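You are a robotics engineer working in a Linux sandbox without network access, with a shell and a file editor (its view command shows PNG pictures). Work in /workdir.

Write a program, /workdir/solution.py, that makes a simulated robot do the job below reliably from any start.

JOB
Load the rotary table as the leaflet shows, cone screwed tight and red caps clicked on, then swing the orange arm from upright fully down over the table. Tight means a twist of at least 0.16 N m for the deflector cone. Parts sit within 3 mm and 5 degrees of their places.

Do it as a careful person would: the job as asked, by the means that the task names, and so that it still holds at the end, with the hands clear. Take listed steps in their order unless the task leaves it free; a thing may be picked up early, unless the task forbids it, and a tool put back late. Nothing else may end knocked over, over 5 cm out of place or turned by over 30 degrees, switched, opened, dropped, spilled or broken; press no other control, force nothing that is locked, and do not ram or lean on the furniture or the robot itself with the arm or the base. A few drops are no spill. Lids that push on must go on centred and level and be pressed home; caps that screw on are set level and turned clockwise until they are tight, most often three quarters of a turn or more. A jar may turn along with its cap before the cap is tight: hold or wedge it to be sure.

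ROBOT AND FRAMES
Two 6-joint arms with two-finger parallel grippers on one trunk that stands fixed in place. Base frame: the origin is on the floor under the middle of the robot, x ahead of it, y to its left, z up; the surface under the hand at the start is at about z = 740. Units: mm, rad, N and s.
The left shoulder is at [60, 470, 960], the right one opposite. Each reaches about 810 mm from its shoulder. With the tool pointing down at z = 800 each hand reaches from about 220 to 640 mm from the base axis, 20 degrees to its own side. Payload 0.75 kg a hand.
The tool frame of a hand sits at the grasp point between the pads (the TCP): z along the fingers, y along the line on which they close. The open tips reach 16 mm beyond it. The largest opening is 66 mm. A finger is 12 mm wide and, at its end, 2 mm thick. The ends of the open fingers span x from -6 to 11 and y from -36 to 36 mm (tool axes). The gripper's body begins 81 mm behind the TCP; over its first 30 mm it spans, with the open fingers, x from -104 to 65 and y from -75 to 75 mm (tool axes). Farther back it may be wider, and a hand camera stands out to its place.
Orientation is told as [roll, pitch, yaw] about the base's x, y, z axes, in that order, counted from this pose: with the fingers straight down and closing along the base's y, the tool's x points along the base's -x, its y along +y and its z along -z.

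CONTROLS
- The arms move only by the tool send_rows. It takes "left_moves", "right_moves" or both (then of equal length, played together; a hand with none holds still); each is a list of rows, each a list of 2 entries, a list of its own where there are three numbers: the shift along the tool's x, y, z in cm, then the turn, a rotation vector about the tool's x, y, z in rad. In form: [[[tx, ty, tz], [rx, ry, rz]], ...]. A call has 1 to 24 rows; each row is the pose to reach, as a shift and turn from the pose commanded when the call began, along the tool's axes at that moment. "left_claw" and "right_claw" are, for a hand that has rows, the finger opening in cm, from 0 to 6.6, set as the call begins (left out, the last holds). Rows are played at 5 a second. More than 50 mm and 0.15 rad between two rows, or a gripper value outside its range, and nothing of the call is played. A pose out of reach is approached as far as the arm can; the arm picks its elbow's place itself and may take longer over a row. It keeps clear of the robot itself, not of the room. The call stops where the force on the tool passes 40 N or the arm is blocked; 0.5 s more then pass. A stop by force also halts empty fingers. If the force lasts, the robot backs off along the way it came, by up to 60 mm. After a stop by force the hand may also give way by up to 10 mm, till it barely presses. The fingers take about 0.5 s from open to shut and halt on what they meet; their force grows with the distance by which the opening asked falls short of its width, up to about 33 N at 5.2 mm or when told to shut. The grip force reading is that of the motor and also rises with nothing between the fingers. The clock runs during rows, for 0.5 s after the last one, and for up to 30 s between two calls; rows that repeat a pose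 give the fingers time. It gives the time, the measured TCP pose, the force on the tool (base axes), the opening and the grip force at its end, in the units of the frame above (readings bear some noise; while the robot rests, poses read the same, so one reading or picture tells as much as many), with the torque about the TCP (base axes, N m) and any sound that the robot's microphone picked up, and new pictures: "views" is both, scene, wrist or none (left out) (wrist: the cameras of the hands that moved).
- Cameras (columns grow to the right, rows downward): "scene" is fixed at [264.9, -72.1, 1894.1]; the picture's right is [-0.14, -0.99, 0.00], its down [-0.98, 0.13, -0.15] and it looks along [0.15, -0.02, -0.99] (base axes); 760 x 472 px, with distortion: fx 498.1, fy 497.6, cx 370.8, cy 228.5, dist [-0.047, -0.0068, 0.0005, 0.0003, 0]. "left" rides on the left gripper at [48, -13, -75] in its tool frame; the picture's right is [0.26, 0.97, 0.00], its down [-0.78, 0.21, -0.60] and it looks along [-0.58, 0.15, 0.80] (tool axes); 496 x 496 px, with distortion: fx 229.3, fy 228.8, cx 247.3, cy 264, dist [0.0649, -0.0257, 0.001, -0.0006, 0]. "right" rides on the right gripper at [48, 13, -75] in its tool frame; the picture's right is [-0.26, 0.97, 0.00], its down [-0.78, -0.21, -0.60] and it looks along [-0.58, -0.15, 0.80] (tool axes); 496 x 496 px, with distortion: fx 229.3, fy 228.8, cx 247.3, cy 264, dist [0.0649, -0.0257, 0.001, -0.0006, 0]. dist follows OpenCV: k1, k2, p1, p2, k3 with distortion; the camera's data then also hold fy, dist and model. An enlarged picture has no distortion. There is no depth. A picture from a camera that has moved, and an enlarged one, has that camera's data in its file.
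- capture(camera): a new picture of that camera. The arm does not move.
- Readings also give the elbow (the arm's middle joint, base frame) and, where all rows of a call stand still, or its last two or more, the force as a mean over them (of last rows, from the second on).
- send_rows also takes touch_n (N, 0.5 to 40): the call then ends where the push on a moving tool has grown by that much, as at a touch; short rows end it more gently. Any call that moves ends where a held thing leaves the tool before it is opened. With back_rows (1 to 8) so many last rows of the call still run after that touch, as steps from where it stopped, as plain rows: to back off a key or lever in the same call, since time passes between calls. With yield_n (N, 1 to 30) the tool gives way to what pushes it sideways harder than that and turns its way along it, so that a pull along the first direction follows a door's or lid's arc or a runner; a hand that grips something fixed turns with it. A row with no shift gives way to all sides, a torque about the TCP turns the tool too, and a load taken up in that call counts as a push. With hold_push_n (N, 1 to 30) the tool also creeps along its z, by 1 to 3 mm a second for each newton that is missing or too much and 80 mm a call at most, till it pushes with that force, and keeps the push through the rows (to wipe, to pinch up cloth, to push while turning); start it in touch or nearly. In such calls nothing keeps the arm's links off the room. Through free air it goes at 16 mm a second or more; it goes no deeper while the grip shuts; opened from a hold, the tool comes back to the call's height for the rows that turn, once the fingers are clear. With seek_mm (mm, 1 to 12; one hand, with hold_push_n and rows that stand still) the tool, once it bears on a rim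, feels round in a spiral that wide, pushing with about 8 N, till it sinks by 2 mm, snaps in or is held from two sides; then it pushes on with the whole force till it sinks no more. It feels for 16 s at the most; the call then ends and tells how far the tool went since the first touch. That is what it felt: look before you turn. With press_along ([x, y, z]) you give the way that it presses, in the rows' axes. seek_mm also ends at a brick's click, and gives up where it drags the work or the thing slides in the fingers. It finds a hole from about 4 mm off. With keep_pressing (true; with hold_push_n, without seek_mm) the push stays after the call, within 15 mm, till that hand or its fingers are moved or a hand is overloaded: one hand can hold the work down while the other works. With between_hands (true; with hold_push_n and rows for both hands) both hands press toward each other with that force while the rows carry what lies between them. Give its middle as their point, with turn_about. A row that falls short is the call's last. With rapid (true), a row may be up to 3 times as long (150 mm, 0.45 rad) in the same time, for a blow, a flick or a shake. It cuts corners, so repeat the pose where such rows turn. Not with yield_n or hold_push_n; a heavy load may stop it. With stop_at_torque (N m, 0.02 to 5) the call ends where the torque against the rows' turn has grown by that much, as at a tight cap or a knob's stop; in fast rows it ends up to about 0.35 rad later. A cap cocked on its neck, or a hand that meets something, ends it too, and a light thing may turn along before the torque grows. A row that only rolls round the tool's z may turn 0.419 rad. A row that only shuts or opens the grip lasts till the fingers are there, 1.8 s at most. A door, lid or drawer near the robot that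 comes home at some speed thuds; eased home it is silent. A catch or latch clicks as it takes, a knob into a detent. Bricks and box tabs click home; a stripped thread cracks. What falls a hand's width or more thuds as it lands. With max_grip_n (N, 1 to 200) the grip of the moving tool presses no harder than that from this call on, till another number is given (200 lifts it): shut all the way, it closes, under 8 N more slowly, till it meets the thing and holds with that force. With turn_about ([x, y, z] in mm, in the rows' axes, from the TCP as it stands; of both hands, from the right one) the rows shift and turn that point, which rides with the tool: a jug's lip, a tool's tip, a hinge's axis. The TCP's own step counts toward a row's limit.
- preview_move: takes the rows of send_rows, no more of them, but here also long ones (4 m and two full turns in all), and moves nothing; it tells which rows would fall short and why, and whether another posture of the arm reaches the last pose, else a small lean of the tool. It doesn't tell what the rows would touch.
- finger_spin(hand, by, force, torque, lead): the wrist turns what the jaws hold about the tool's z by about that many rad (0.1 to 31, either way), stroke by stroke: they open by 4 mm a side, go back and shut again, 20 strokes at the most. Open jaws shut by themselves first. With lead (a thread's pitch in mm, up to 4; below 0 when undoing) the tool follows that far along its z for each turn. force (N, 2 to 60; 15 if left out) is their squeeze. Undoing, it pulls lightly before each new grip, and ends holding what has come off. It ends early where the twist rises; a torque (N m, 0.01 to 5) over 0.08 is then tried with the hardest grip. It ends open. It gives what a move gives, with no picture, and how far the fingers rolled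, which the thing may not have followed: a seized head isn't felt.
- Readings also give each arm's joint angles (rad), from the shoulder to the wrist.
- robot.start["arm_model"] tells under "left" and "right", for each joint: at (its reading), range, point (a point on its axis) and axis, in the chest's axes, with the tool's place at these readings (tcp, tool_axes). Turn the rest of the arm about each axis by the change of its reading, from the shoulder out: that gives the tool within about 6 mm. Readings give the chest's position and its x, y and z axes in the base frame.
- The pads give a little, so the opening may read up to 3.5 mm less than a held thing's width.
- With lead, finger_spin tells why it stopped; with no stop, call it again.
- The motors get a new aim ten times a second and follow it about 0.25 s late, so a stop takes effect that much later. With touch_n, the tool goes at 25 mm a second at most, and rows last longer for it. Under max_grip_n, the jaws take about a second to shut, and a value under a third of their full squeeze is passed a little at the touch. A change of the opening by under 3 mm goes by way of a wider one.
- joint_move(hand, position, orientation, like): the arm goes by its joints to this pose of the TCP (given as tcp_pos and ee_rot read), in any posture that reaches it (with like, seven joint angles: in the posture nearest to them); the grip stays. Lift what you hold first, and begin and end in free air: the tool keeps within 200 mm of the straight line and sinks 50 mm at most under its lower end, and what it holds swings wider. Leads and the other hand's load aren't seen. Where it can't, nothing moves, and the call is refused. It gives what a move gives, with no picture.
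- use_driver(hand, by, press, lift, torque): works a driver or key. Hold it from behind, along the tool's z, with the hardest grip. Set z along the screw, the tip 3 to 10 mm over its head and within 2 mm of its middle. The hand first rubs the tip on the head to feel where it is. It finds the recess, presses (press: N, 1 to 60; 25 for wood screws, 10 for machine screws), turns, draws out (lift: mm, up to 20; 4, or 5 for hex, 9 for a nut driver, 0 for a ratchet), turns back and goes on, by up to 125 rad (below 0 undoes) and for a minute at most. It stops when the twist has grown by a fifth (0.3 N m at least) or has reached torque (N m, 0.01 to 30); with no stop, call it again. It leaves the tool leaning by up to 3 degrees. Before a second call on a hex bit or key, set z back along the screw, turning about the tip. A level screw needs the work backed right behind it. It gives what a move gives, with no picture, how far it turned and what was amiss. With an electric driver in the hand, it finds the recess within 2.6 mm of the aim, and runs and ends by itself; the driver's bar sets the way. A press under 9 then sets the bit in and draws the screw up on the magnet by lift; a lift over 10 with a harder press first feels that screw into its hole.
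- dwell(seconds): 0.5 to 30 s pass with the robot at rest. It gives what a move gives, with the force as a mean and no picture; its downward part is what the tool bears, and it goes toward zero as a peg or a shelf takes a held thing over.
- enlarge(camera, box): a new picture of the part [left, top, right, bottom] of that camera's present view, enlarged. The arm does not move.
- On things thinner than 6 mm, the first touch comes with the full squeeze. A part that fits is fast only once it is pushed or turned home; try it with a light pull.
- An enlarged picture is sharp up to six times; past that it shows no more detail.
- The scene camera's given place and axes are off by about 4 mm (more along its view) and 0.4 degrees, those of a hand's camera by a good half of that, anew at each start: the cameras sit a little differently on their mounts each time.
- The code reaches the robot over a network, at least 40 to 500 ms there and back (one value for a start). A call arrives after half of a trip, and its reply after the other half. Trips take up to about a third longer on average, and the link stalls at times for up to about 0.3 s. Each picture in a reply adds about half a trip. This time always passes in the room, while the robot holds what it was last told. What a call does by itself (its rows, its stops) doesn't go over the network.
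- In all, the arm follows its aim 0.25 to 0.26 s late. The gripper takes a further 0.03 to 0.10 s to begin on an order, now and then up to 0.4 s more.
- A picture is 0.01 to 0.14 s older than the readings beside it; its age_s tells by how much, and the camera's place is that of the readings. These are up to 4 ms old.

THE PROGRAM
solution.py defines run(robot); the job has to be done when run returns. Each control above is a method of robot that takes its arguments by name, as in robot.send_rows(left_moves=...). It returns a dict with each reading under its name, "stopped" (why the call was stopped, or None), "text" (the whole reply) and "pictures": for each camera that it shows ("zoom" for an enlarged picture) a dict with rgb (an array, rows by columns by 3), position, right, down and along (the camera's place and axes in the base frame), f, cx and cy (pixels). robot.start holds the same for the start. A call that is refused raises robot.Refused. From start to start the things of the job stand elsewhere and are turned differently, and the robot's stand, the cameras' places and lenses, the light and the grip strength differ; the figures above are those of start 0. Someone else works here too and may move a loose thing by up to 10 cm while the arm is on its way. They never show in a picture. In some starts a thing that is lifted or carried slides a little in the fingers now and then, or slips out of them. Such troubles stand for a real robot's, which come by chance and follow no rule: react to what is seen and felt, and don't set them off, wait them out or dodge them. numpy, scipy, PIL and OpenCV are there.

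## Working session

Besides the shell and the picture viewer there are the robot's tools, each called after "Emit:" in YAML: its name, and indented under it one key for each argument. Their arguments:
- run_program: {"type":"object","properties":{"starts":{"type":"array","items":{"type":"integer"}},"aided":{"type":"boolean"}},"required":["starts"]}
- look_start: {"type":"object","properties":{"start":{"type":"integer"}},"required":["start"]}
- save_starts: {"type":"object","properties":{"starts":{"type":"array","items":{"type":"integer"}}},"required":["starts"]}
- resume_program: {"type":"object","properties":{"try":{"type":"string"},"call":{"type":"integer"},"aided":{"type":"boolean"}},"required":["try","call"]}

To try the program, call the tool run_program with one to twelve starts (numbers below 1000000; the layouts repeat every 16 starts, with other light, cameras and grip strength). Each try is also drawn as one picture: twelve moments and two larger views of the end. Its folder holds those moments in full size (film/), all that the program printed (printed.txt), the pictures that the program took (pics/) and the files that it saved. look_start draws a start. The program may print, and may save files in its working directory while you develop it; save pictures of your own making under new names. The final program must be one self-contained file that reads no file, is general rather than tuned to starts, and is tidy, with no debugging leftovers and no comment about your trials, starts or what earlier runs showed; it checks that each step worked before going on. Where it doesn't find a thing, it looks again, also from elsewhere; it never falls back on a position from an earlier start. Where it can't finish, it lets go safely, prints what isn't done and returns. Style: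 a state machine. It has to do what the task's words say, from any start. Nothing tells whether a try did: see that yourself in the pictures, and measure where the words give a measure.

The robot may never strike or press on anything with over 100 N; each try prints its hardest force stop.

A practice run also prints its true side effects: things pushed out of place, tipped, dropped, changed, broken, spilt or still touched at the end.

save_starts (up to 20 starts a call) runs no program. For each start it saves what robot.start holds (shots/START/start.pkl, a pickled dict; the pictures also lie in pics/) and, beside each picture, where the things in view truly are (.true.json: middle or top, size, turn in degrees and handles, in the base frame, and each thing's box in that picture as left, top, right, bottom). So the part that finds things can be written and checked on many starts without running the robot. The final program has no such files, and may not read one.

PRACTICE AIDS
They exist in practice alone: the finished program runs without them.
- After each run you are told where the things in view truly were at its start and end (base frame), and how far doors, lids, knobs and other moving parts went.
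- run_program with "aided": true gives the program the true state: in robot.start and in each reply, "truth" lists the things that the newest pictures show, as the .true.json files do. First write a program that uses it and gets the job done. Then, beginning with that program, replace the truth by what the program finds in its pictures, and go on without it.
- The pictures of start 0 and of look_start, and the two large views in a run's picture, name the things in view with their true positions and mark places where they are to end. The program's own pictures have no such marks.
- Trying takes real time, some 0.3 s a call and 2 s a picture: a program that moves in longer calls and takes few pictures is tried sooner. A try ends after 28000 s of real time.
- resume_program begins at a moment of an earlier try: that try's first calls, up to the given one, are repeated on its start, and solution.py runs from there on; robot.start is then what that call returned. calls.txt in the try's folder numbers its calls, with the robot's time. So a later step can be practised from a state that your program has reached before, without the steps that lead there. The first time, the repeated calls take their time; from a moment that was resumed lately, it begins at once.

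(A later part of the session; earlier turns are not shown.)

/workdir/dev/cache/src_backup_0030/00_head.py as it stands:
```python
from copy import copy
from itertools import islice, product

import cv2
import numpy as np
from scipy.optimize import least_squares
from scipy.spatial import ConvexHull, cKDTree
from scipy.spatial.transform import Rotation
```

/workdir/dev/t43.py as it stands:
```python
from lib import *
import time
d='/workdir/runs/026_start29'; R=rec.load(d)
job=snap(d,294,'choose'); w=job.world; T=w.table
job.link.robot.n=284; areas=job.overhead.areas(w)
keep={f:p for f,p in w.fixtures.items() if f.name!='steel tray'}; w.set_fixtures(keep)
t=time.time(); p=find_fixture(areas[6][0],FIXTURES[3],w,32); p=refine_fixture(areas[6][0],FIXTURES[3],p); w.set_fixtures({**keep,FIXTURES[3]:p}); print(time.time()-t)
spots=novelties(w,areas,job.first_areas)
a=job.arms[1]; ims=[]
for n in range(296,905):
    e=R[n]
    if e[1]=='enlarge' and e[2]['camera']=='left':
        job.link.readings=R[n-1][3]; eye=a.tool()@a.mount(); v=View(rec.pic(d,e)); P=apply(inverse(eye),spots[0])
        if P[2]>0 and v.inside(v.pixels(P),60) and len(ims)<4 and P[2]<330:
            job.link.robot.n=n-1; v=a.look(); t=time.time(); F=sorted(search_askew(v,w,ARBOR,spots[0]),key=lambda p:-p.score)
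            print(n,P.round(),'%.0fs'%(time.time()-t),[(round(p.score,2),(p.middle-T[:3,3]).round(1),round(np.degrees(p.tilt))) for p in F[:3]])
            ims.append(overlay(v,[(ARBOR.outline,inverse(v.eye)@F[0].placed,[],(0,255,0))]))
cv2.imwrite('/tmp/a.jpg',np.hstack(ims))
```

View /tmp/a.jpg

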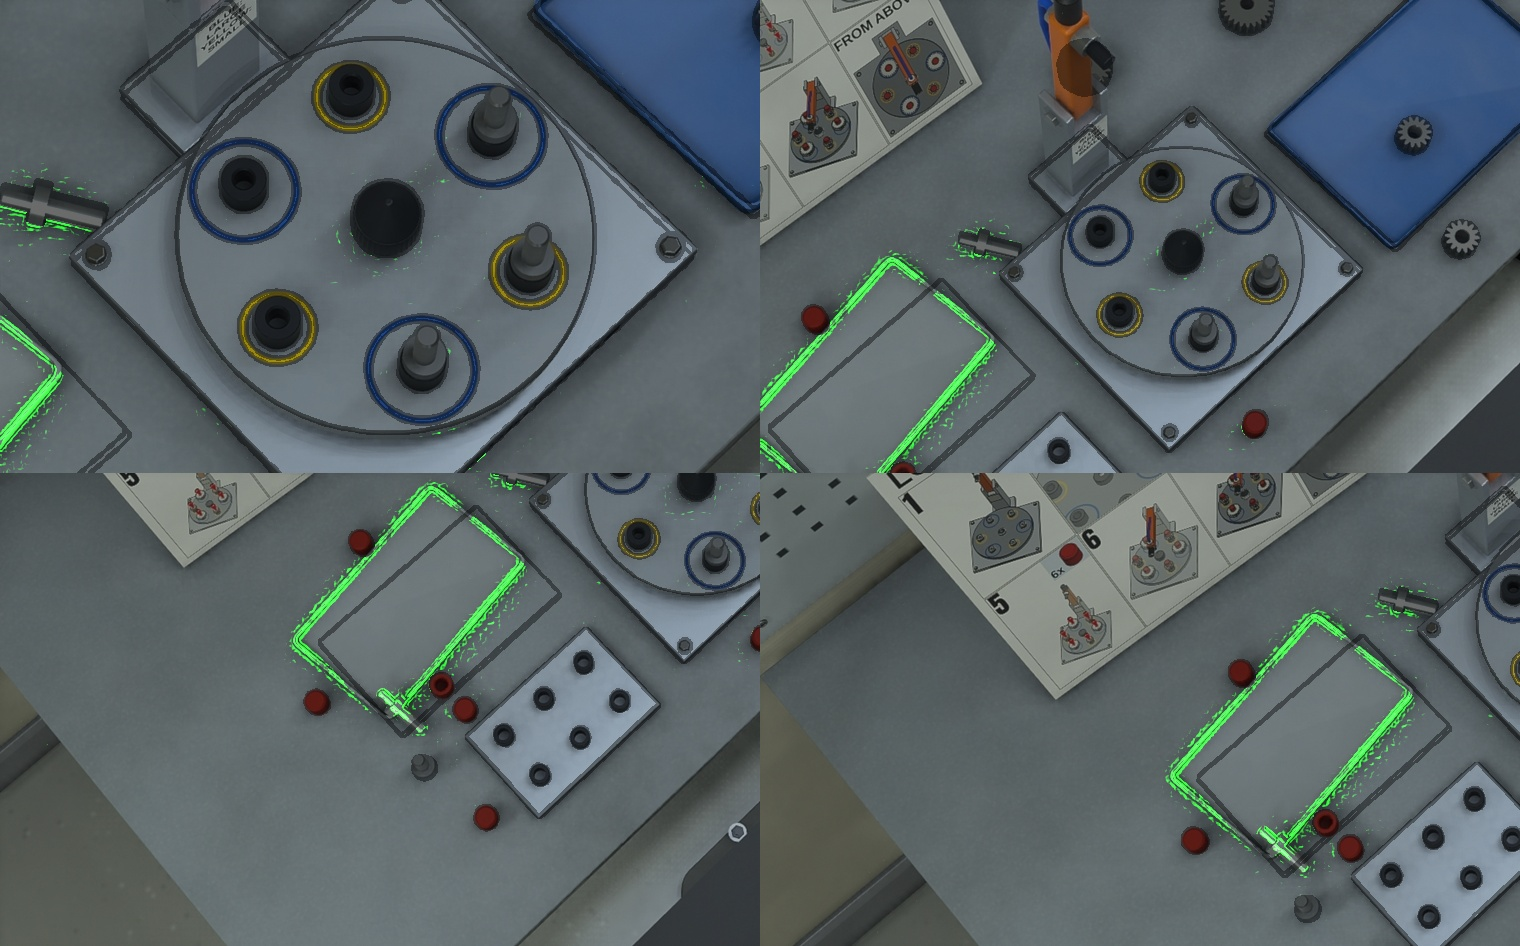

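```bash
cd /workdir/dev; export OMP_NUM_THREADS=1 OPENBLAS_NUM_THREADS=1; sed -i 's/\[(ARBOR.outline,inverse(v.eye)@F\[0\].placed,\[\],(0,255,0))\]/[(ARBOR.outline,inverse(v.eye)@f.placed,[],(0,255,0)) for f in F[:1]]/; s/len(ims)<4/len(ims)<8/; s/range(296,905)/range(296,1500)/; s/np.hstack(ims))/np.vstack([np.hstack(ims[:4]),np.hstack((ims+ims)[4:8])]))/' t43.py; python3 t43.py
```

```text
  fixture steel tray 0.460577074927335 (array([113.79, 274.46, -47.92]), np.float64(8.329706391605072))
2.93432354927063
  novelty 0.08340175 [ 45.07 354.99 -29.  ]
  novelty 0.063718796 [185.07 194.95 -29.  ]
  novelty 0.06255737 [155.07 384.95 -29.  ]
  novelty 0.058574848 [ 55.07 244.99 -33.  ]
390 [116.   5. 254.] 6s []
430 [ 18. -95. 168.] 6s [(np.float64(0.17), array([ 45.8, 372.5, -20.6]), 122), (np.float64(0.15), array([ 37.1, 375. , -15.4]), 66), (np.float64(0.1), array([ 54., 367., -23.]), 103)]Traceback (most recent call last):
  File "/workdir/dev/t43.py", line 13, in <module>
    job.link.readings=R[n-1][3]; eye=a.tool()@a.mount(); v=View(rec.pic(d,e)); P=apply(inverse(eye),spots[0])
                                     ~~~~~~^^
  File "/workdir/src/50_arm.py", line 88, in tool
    return shifted(forward(self.side, (self.q if q is None else q) + c[:6]), c[6:9])
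                                       ^^^^^^
  File "/workdir/src/50_arm.py", line 76, in q
    coarse = np.delete(self.read("joint angles"), 2) * JOINT_SIGN[self.side]
                       ~~~~~~~~~^^^^^^^^^^^^^^^^
  File "/workdir/src/50_arm.py", line 69, in read
    return self.link.readings[f"{self.side}_{name}"]
           ~~~~~~~~~~~~~~~~~~^^^^^^^^^^^^^^^^^^^^^^^
KeyError: 'left_joint angles'
```

View /tmp/a.jpg

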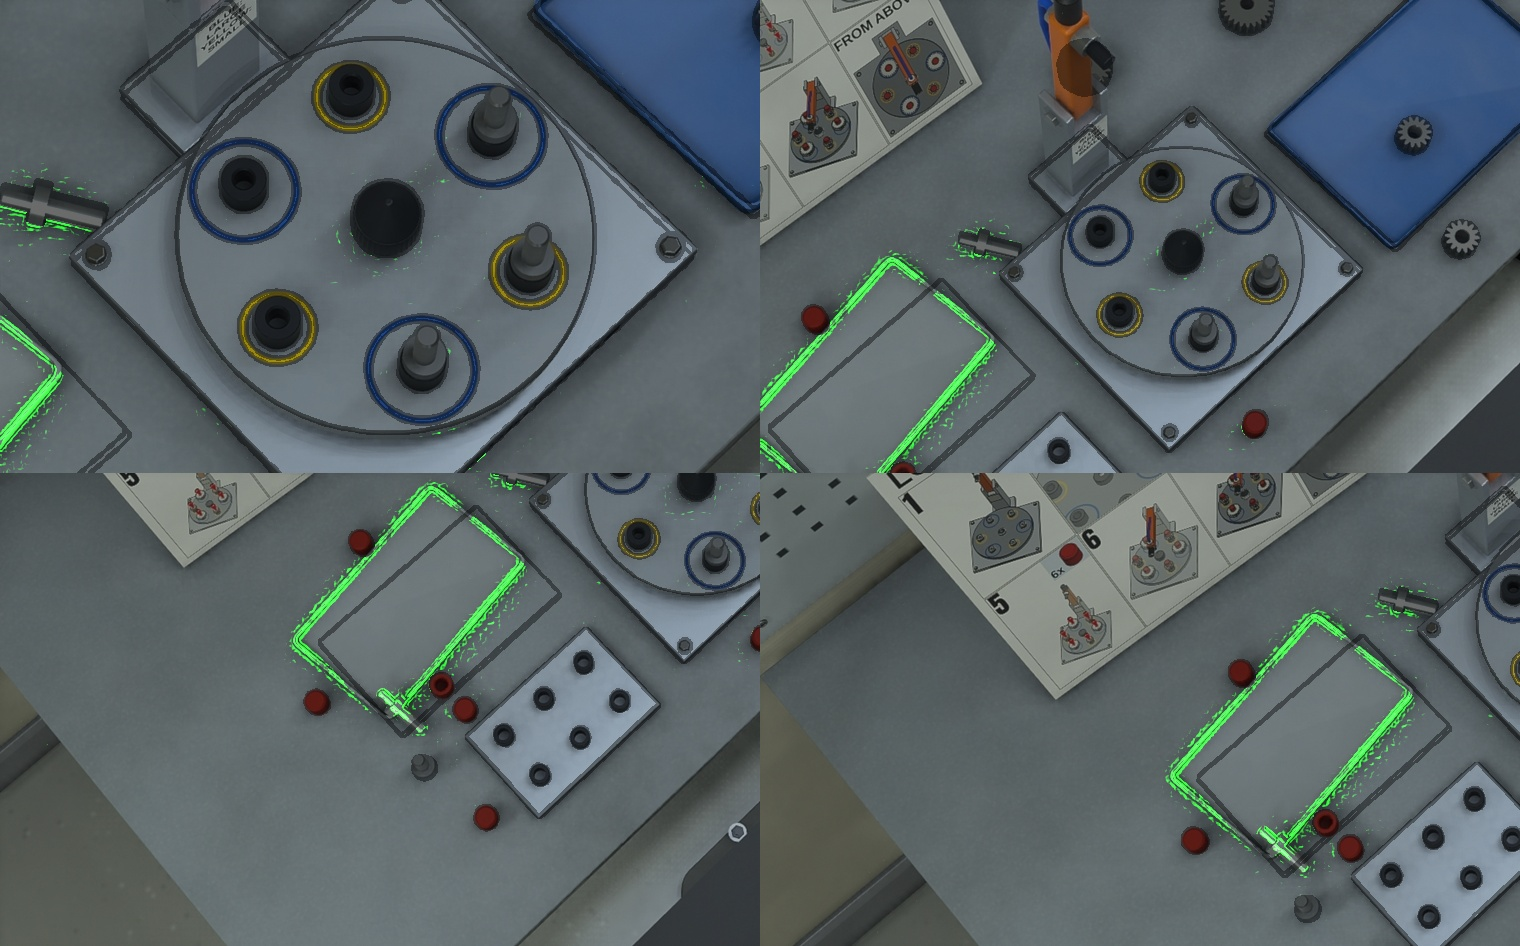

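```bash
cd /workdir/dev; export OMP_NUM_THREADS=1 OPENBLAS_NUM_THREADS=1; sed -i "s/if e\[1\]=='enlarge' and e\[2\]\['camera'\]=='left':/if e[1] in('enlarge','capture') and e[2]['camera']=='left' and 'time' in R[n-1][3]:/; s/range(296,1500)/range(296,3600)/; s/and P\[2\]<330:/and 60<P[2]<330 and not any(h.moved(inverse(a.mount())).hides(np.zeros(3),P[None])[0] for h in finger_hulls(a.width)):/" t43.py; python3 t43.py 2>&1 | sed 's/np.float64//g; s/array//g'
```

```text
  fixture steel tray 0.460577074927335 (([113.79, 274.46, -47.92]), (8.329706391605072))
4.029733896255493
  novelty 0.08340175 [ 45.07 354.99 -29.  ]
  novelty 0.063718796 [185.07 194.95 -29.  ]
  novelty 0.06255737 [155.07 384.95 -29.  ]
  novelty 0.058574848 [ 55.07 244.99 -33.  ]
430 [ 18. -95. 168.] 6s [((0.17), ([ 45.8, 372.5, -20.6]), 122), ((0.15), ([ 37.1, 375. , -15.4]), 66), ((0.1), ([ 54., 367., -23.]), 103)]
471 [ 18. -87. 168.] 7s [((0.15), ([ 59.6, 371.2,  20.1]), 79), ((0.13), ([ 36.3, 394.4,  27.2]), 108), ((0.13), ([ 70.3, 383.2,  20.2]), 67)]
477 [ 19. -86. 170.] 4s [((0.1), ([ 41.1, 375.8, -19.2]), 58), ((0.09), ([ 37.2, 376.3, -23.5]), 139), ((0.08), ([ 47.3, 380.2, -16.2]), 79)]
561 [ 25. -66. 184.] 4s [((0.12), ([ 38.8, 355.4,  -7.5]), 122), ((0.11), ([ 37. , 356.8, -26.2]), 118), ((0.08), ([ 33. , 334.1,  -2.7]), 20)]
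710 [  4. -63. 179.] 5s [((0.4), ([ 35.5, 360. , -32.9]), 115), ((0.1), ([ 26.7, 360.8,  -1.1]), 155)]
1173 [ 37. -80. 159.] 4s [((0.41), ([ 35.3, 360. , -33. ]), 115), ((0.41), ([ 35.3, 360. , -33.1]), 115), ((0.41), ([ 35.3, 360. , -33.1]), 115)]
1292 [-11.  19. 186.] 6s [((0.37), ([ 35.4, 359.8, -32.4]), 115), ((0.37), ([ 35.4, 359.8, -32.4]), 115), ((0.37), ([ 35.4, 359.8, -32.4]), 115)]
1375 [ 26. -65. 170.] 5s [((0.36), ([ 36. , 359.9, -32.8]), 115), ((0.21), ([ 35.6, 361.1, -30.3]), 113), ((0.18), ([ 33.7, 361.1, -15.9]), 124)]
```

View /tmp/a.jpg

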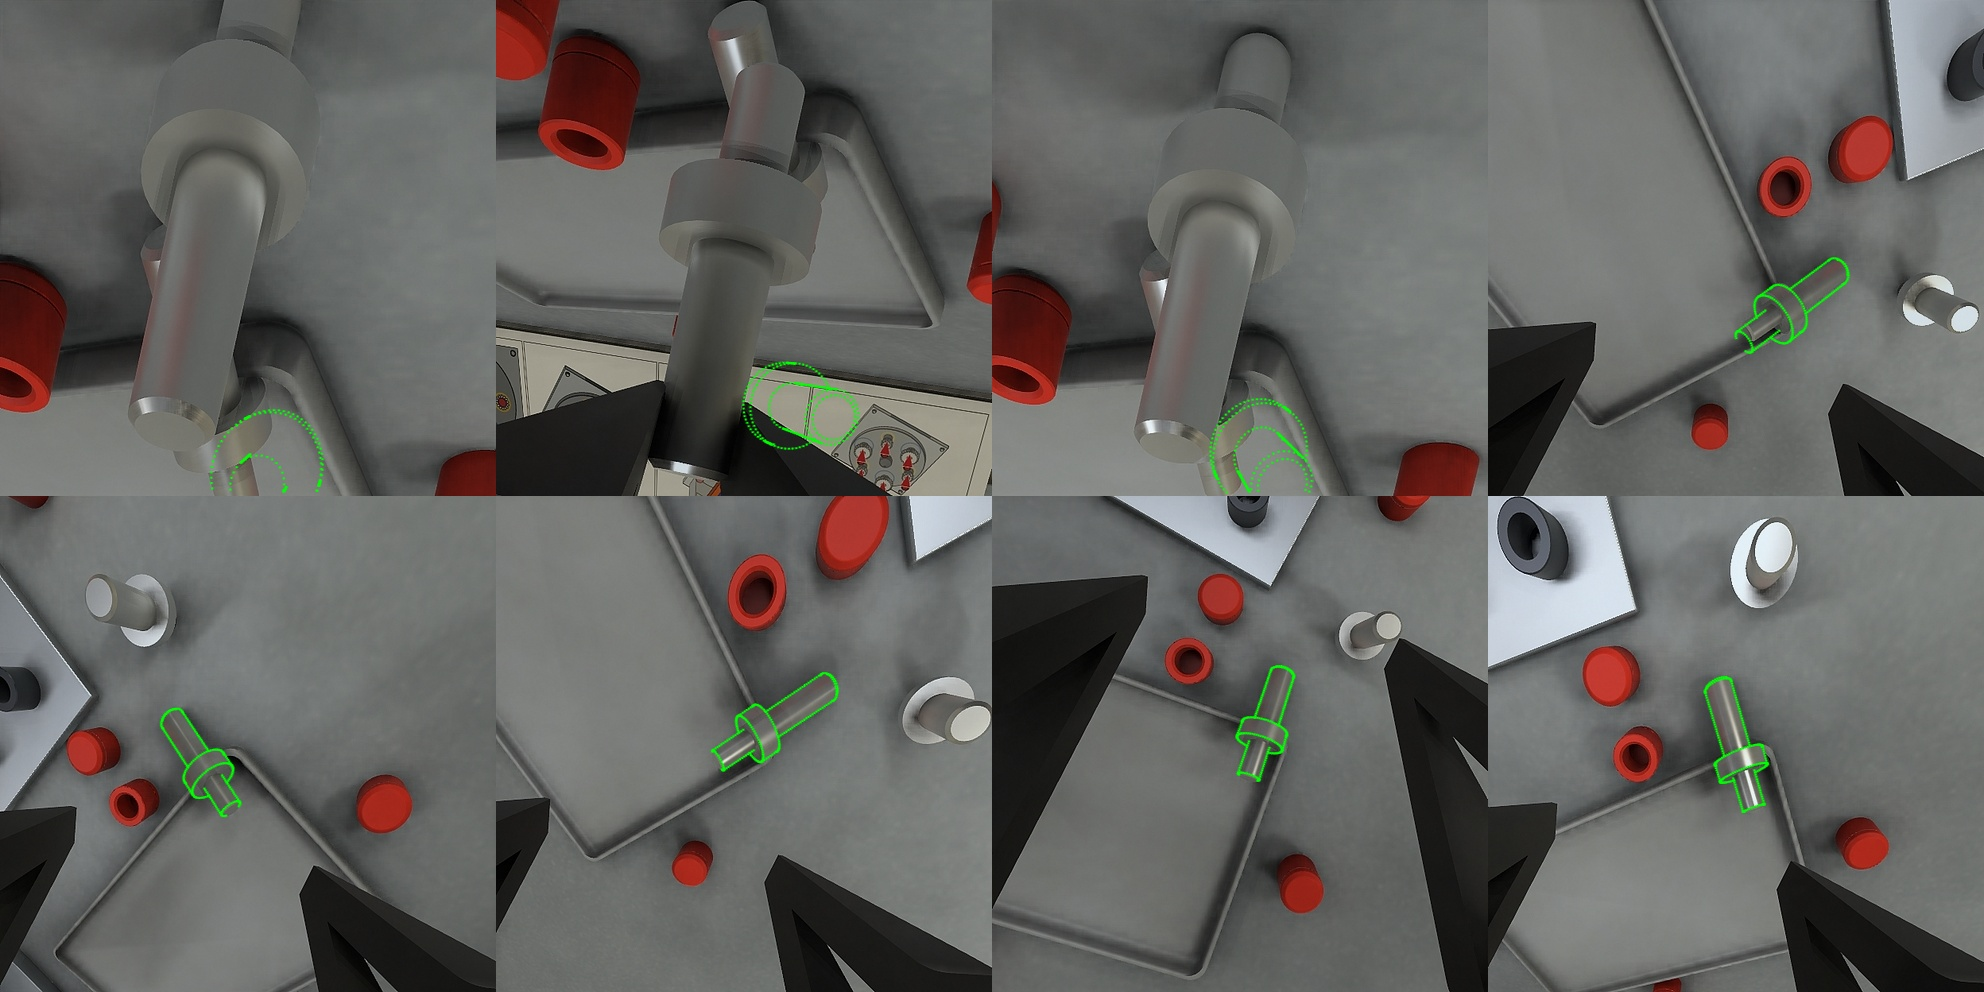

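```bash
cd /workdir; ls; wc -l src/*; cat src/00_head.py src/10_kinematics.py
```

```text
dev
pics
runs
shots
solution.py
src
start0
view
     8 src/00_head.py
   138 src/10_kinematics.py
   311 src/20_edges.py
    97 src/30_things.py
   104 src/35_parts.py
    81 src/40_room.py
   148 src/45_world.py
   240 src/47_finding.py
   284 src/50_arm.py
    97 src/55_route.py
   362 src/60_grasps.py
   102 src/65_looking.py
   154 src/70_setup.py
   174 src/80_handling.py
   424 src/90_job.py
  2724 total
from copy import copy
from itertools import groupby, islice, product, takewhile

import cv2
import numpy as np
from scipy.optimize import differential_evolution, least_squares
from scipy.spatial import ConvexHull, cKDTree
from scipy.spatial.transform import Rotation
# ---------------------------------------------------------------- poses

DOWN = np.diag([-1.0, 1.0, -1.0])  # tool axes with the fingers straight down
UP = np.array([0.0, 0.0, 1.0])


def rot(vector):
    return Rotation.from_rotvec(np.asarray(vector, float)).as_matrix()


def rotvec(matrix):
    return Rotation.from_matrix(matrix).as_rotvec()


def pose(matrix=None, position=(0, 0, 0)):
    out = np.eye(4)
    if matrix is not None:
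        out[:3, :3] = matrix
    out[:3, 3] = position
    return out


def inverse(t):
    return pose(t[:3, :3].T, -t[:3, :3].T @ t[:3, 3])


def apply(t, points):
    return np.asarray(points, float) @ t[:3, :3].T + t[:3, 3]


def shifted(t, shift):
    return pose(t[:3, :3], t[:3, 3] + shift)


def unit(v):
    v = np.asarray(v, float)
    return v / np.maximum(np.linalg.norm(v, axis=-1, keepdims=True), 1e-12)


def turn_between(a, b):
    """The shortest turn that takes direction a to direction b."""
    a, b = unit(a), unit(b)
    axis = np.cross(a, b)
    if np.linalg.norm(axis) < 1e-9:
        return np.eye(3) if a @ b > 0 else rot(np.pi * unit(np.cross(a, [0.6, 0.7, 0.3])))
    return rot(unit(axis) * np.arctan2(np.linalg.norm(axis), a @ b))


def blend(a, b, share):
    turn = rot(share * rotvec(b[:3, :3] @ a[:3, :3].T))
    return pose(turn @ a[:3, :3], a[:3, 3] + share * (b[:3, 3] - a[:3, 3]))


def gap(a, b):
    """Distance and angle between two poses."""
    cosine = (np.trace(a[:3, :3].T @ b[:3, :3]) - 1) / 2
    return np.linalg.norm(a[:3, 3] - b[:3, 3]), np.arccos(np.clip(cosine, -1, 1))


def wrap(angle):
    return (angle + np.pi) % (2 * np.pi) - np.pi


def about_z(a):
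    c, s = np.cos(a), np.sin(a)
    return np.array([[c, -s, 0], [s, c, 0], [0, 0, 1.0]])


def about_y(a):
    c, s = np.cos(a), np.sin(a)
    return np.array([[c, 0, s], [0, 1.0, 0], [-s, 0, c]])


def hand_axes(yaw, lean=0.0):
    """Tool axes for a heading; with lean > 0 the fingers point forward along it."""
    return about_z(yaw) @ about_y(-lean) @ DOWN


# ---------------------------------------------------------------- kinematics

UPPER_ARM = np.array([59.55, 0.0, 300.0])
FOREARM = 300.0
WRIST_TO_TCP = 199.7
JOINT_LOW = np.array([-3.054, -1.815, 0.035, -3.054, -1.833, -3.054])
JOINT_HIGH = np.array([3.054, 1.222, 3.107, 3.054, 2.199, 3.054])
SHOULDER = {"left": np.array([60.0, 470.0, 960.0]), "right": np.array([60.0, -470.0, 960.0])}
JOINT_SIGN = {"left": np.array([-1, 1, 1, -1, 1, -1.0]), "right": np.ones(6)}


def chain(side, q):
    """Tool pose, and a point on and the direction of each joint's axis."""
    r1 = about_z(q[0])
    r2 = r1 @ about_y(q[1])
    r3 = r2 @ about_y(q[2])
    r4 = r3 @ about_z(q[3])
    r5 = r4 @ about_y(q[4])
    shoulder = SHOULDER[side]
    elbow = shoulder + r2 @ UPPER_ARM
    wrist = elbow + r3[:, 2] * FOREARM
    tool = pose(r5 @ about_z(q[5]), wrist + r5[:, 2] * WRIST_TO_TCP)
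    points = np.array([shoulder, shoulder, elbow, wrist, wrist, wrist])
    axes = np.array([UP, r1[:, 1], r1[:, 1], r3[:, 2], r4[:, 1], r5[:, 2]])
    return tool, points, axes


def forward(side, q):
    return chain(side, q)[0]


def jacobian(side, q, point=None):
    tool, points, axes = chain(side, q)
    point = tool[:3, 3] if point is None else point
    return np.vstack([np.cross(axes, point - points).T, axes.T])


def solve_joints(side, tool, near=None):
    """Elbow-up joint angles for a tool pose, or None where it is out of reach."""
    wrist = tool[:3, 3] - tool[:3, 2] * WRIST_TO_TCP - SHOULDER[side]
    upper, span = np.linalg.norm(UPPER_ARM), np.linalg.norm(wrist)
    cosine = (span ** 2 - upper ** 2 - FOREARM ** 2) / (2 * upper * FOREARM)
    if abs(cosine) >= 1:
        return None
    bend, crank = np.arccos(cosine), np.arctan2(UPPER_ARM[0], UPPER_ARM[2])
    q1 = np.arctan2(wrist[1], wrist[0])
    q2 = (np.arctan2(np.hypot(wrist[0], wrist[1]), wrist[2]) - crank
          - np.arctan2(FOREARM * np.sin(bend), upper + FOREARM * np.cos(bend)))
    q3 = bend + crank
    m = (about_z(q1) @ about_y(q2 + q3)).T @ tool[:3, :3]
    q = np.array([q1, q2, q3, np.arctan2(m[1, 2], m[0, 2]), np.arccos(np.clip(m[2, 2], -1, 1)),
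                  np.arctan2(m[2, 1], -m[2, 0])])
    if abs(q[3] - (0.0 if near is None else near[3])) > np.pi / 2:
        q[3:] = wrap(q[3] + np.pi), -q[4], wrap(q[5] + np.pi)
    return q


def joint_room(q):
    """How far the nearest joint is from the end of its range."""
    return min((q - JOINT_LOW).min(), (JOINT_HIGH - q).min())
```

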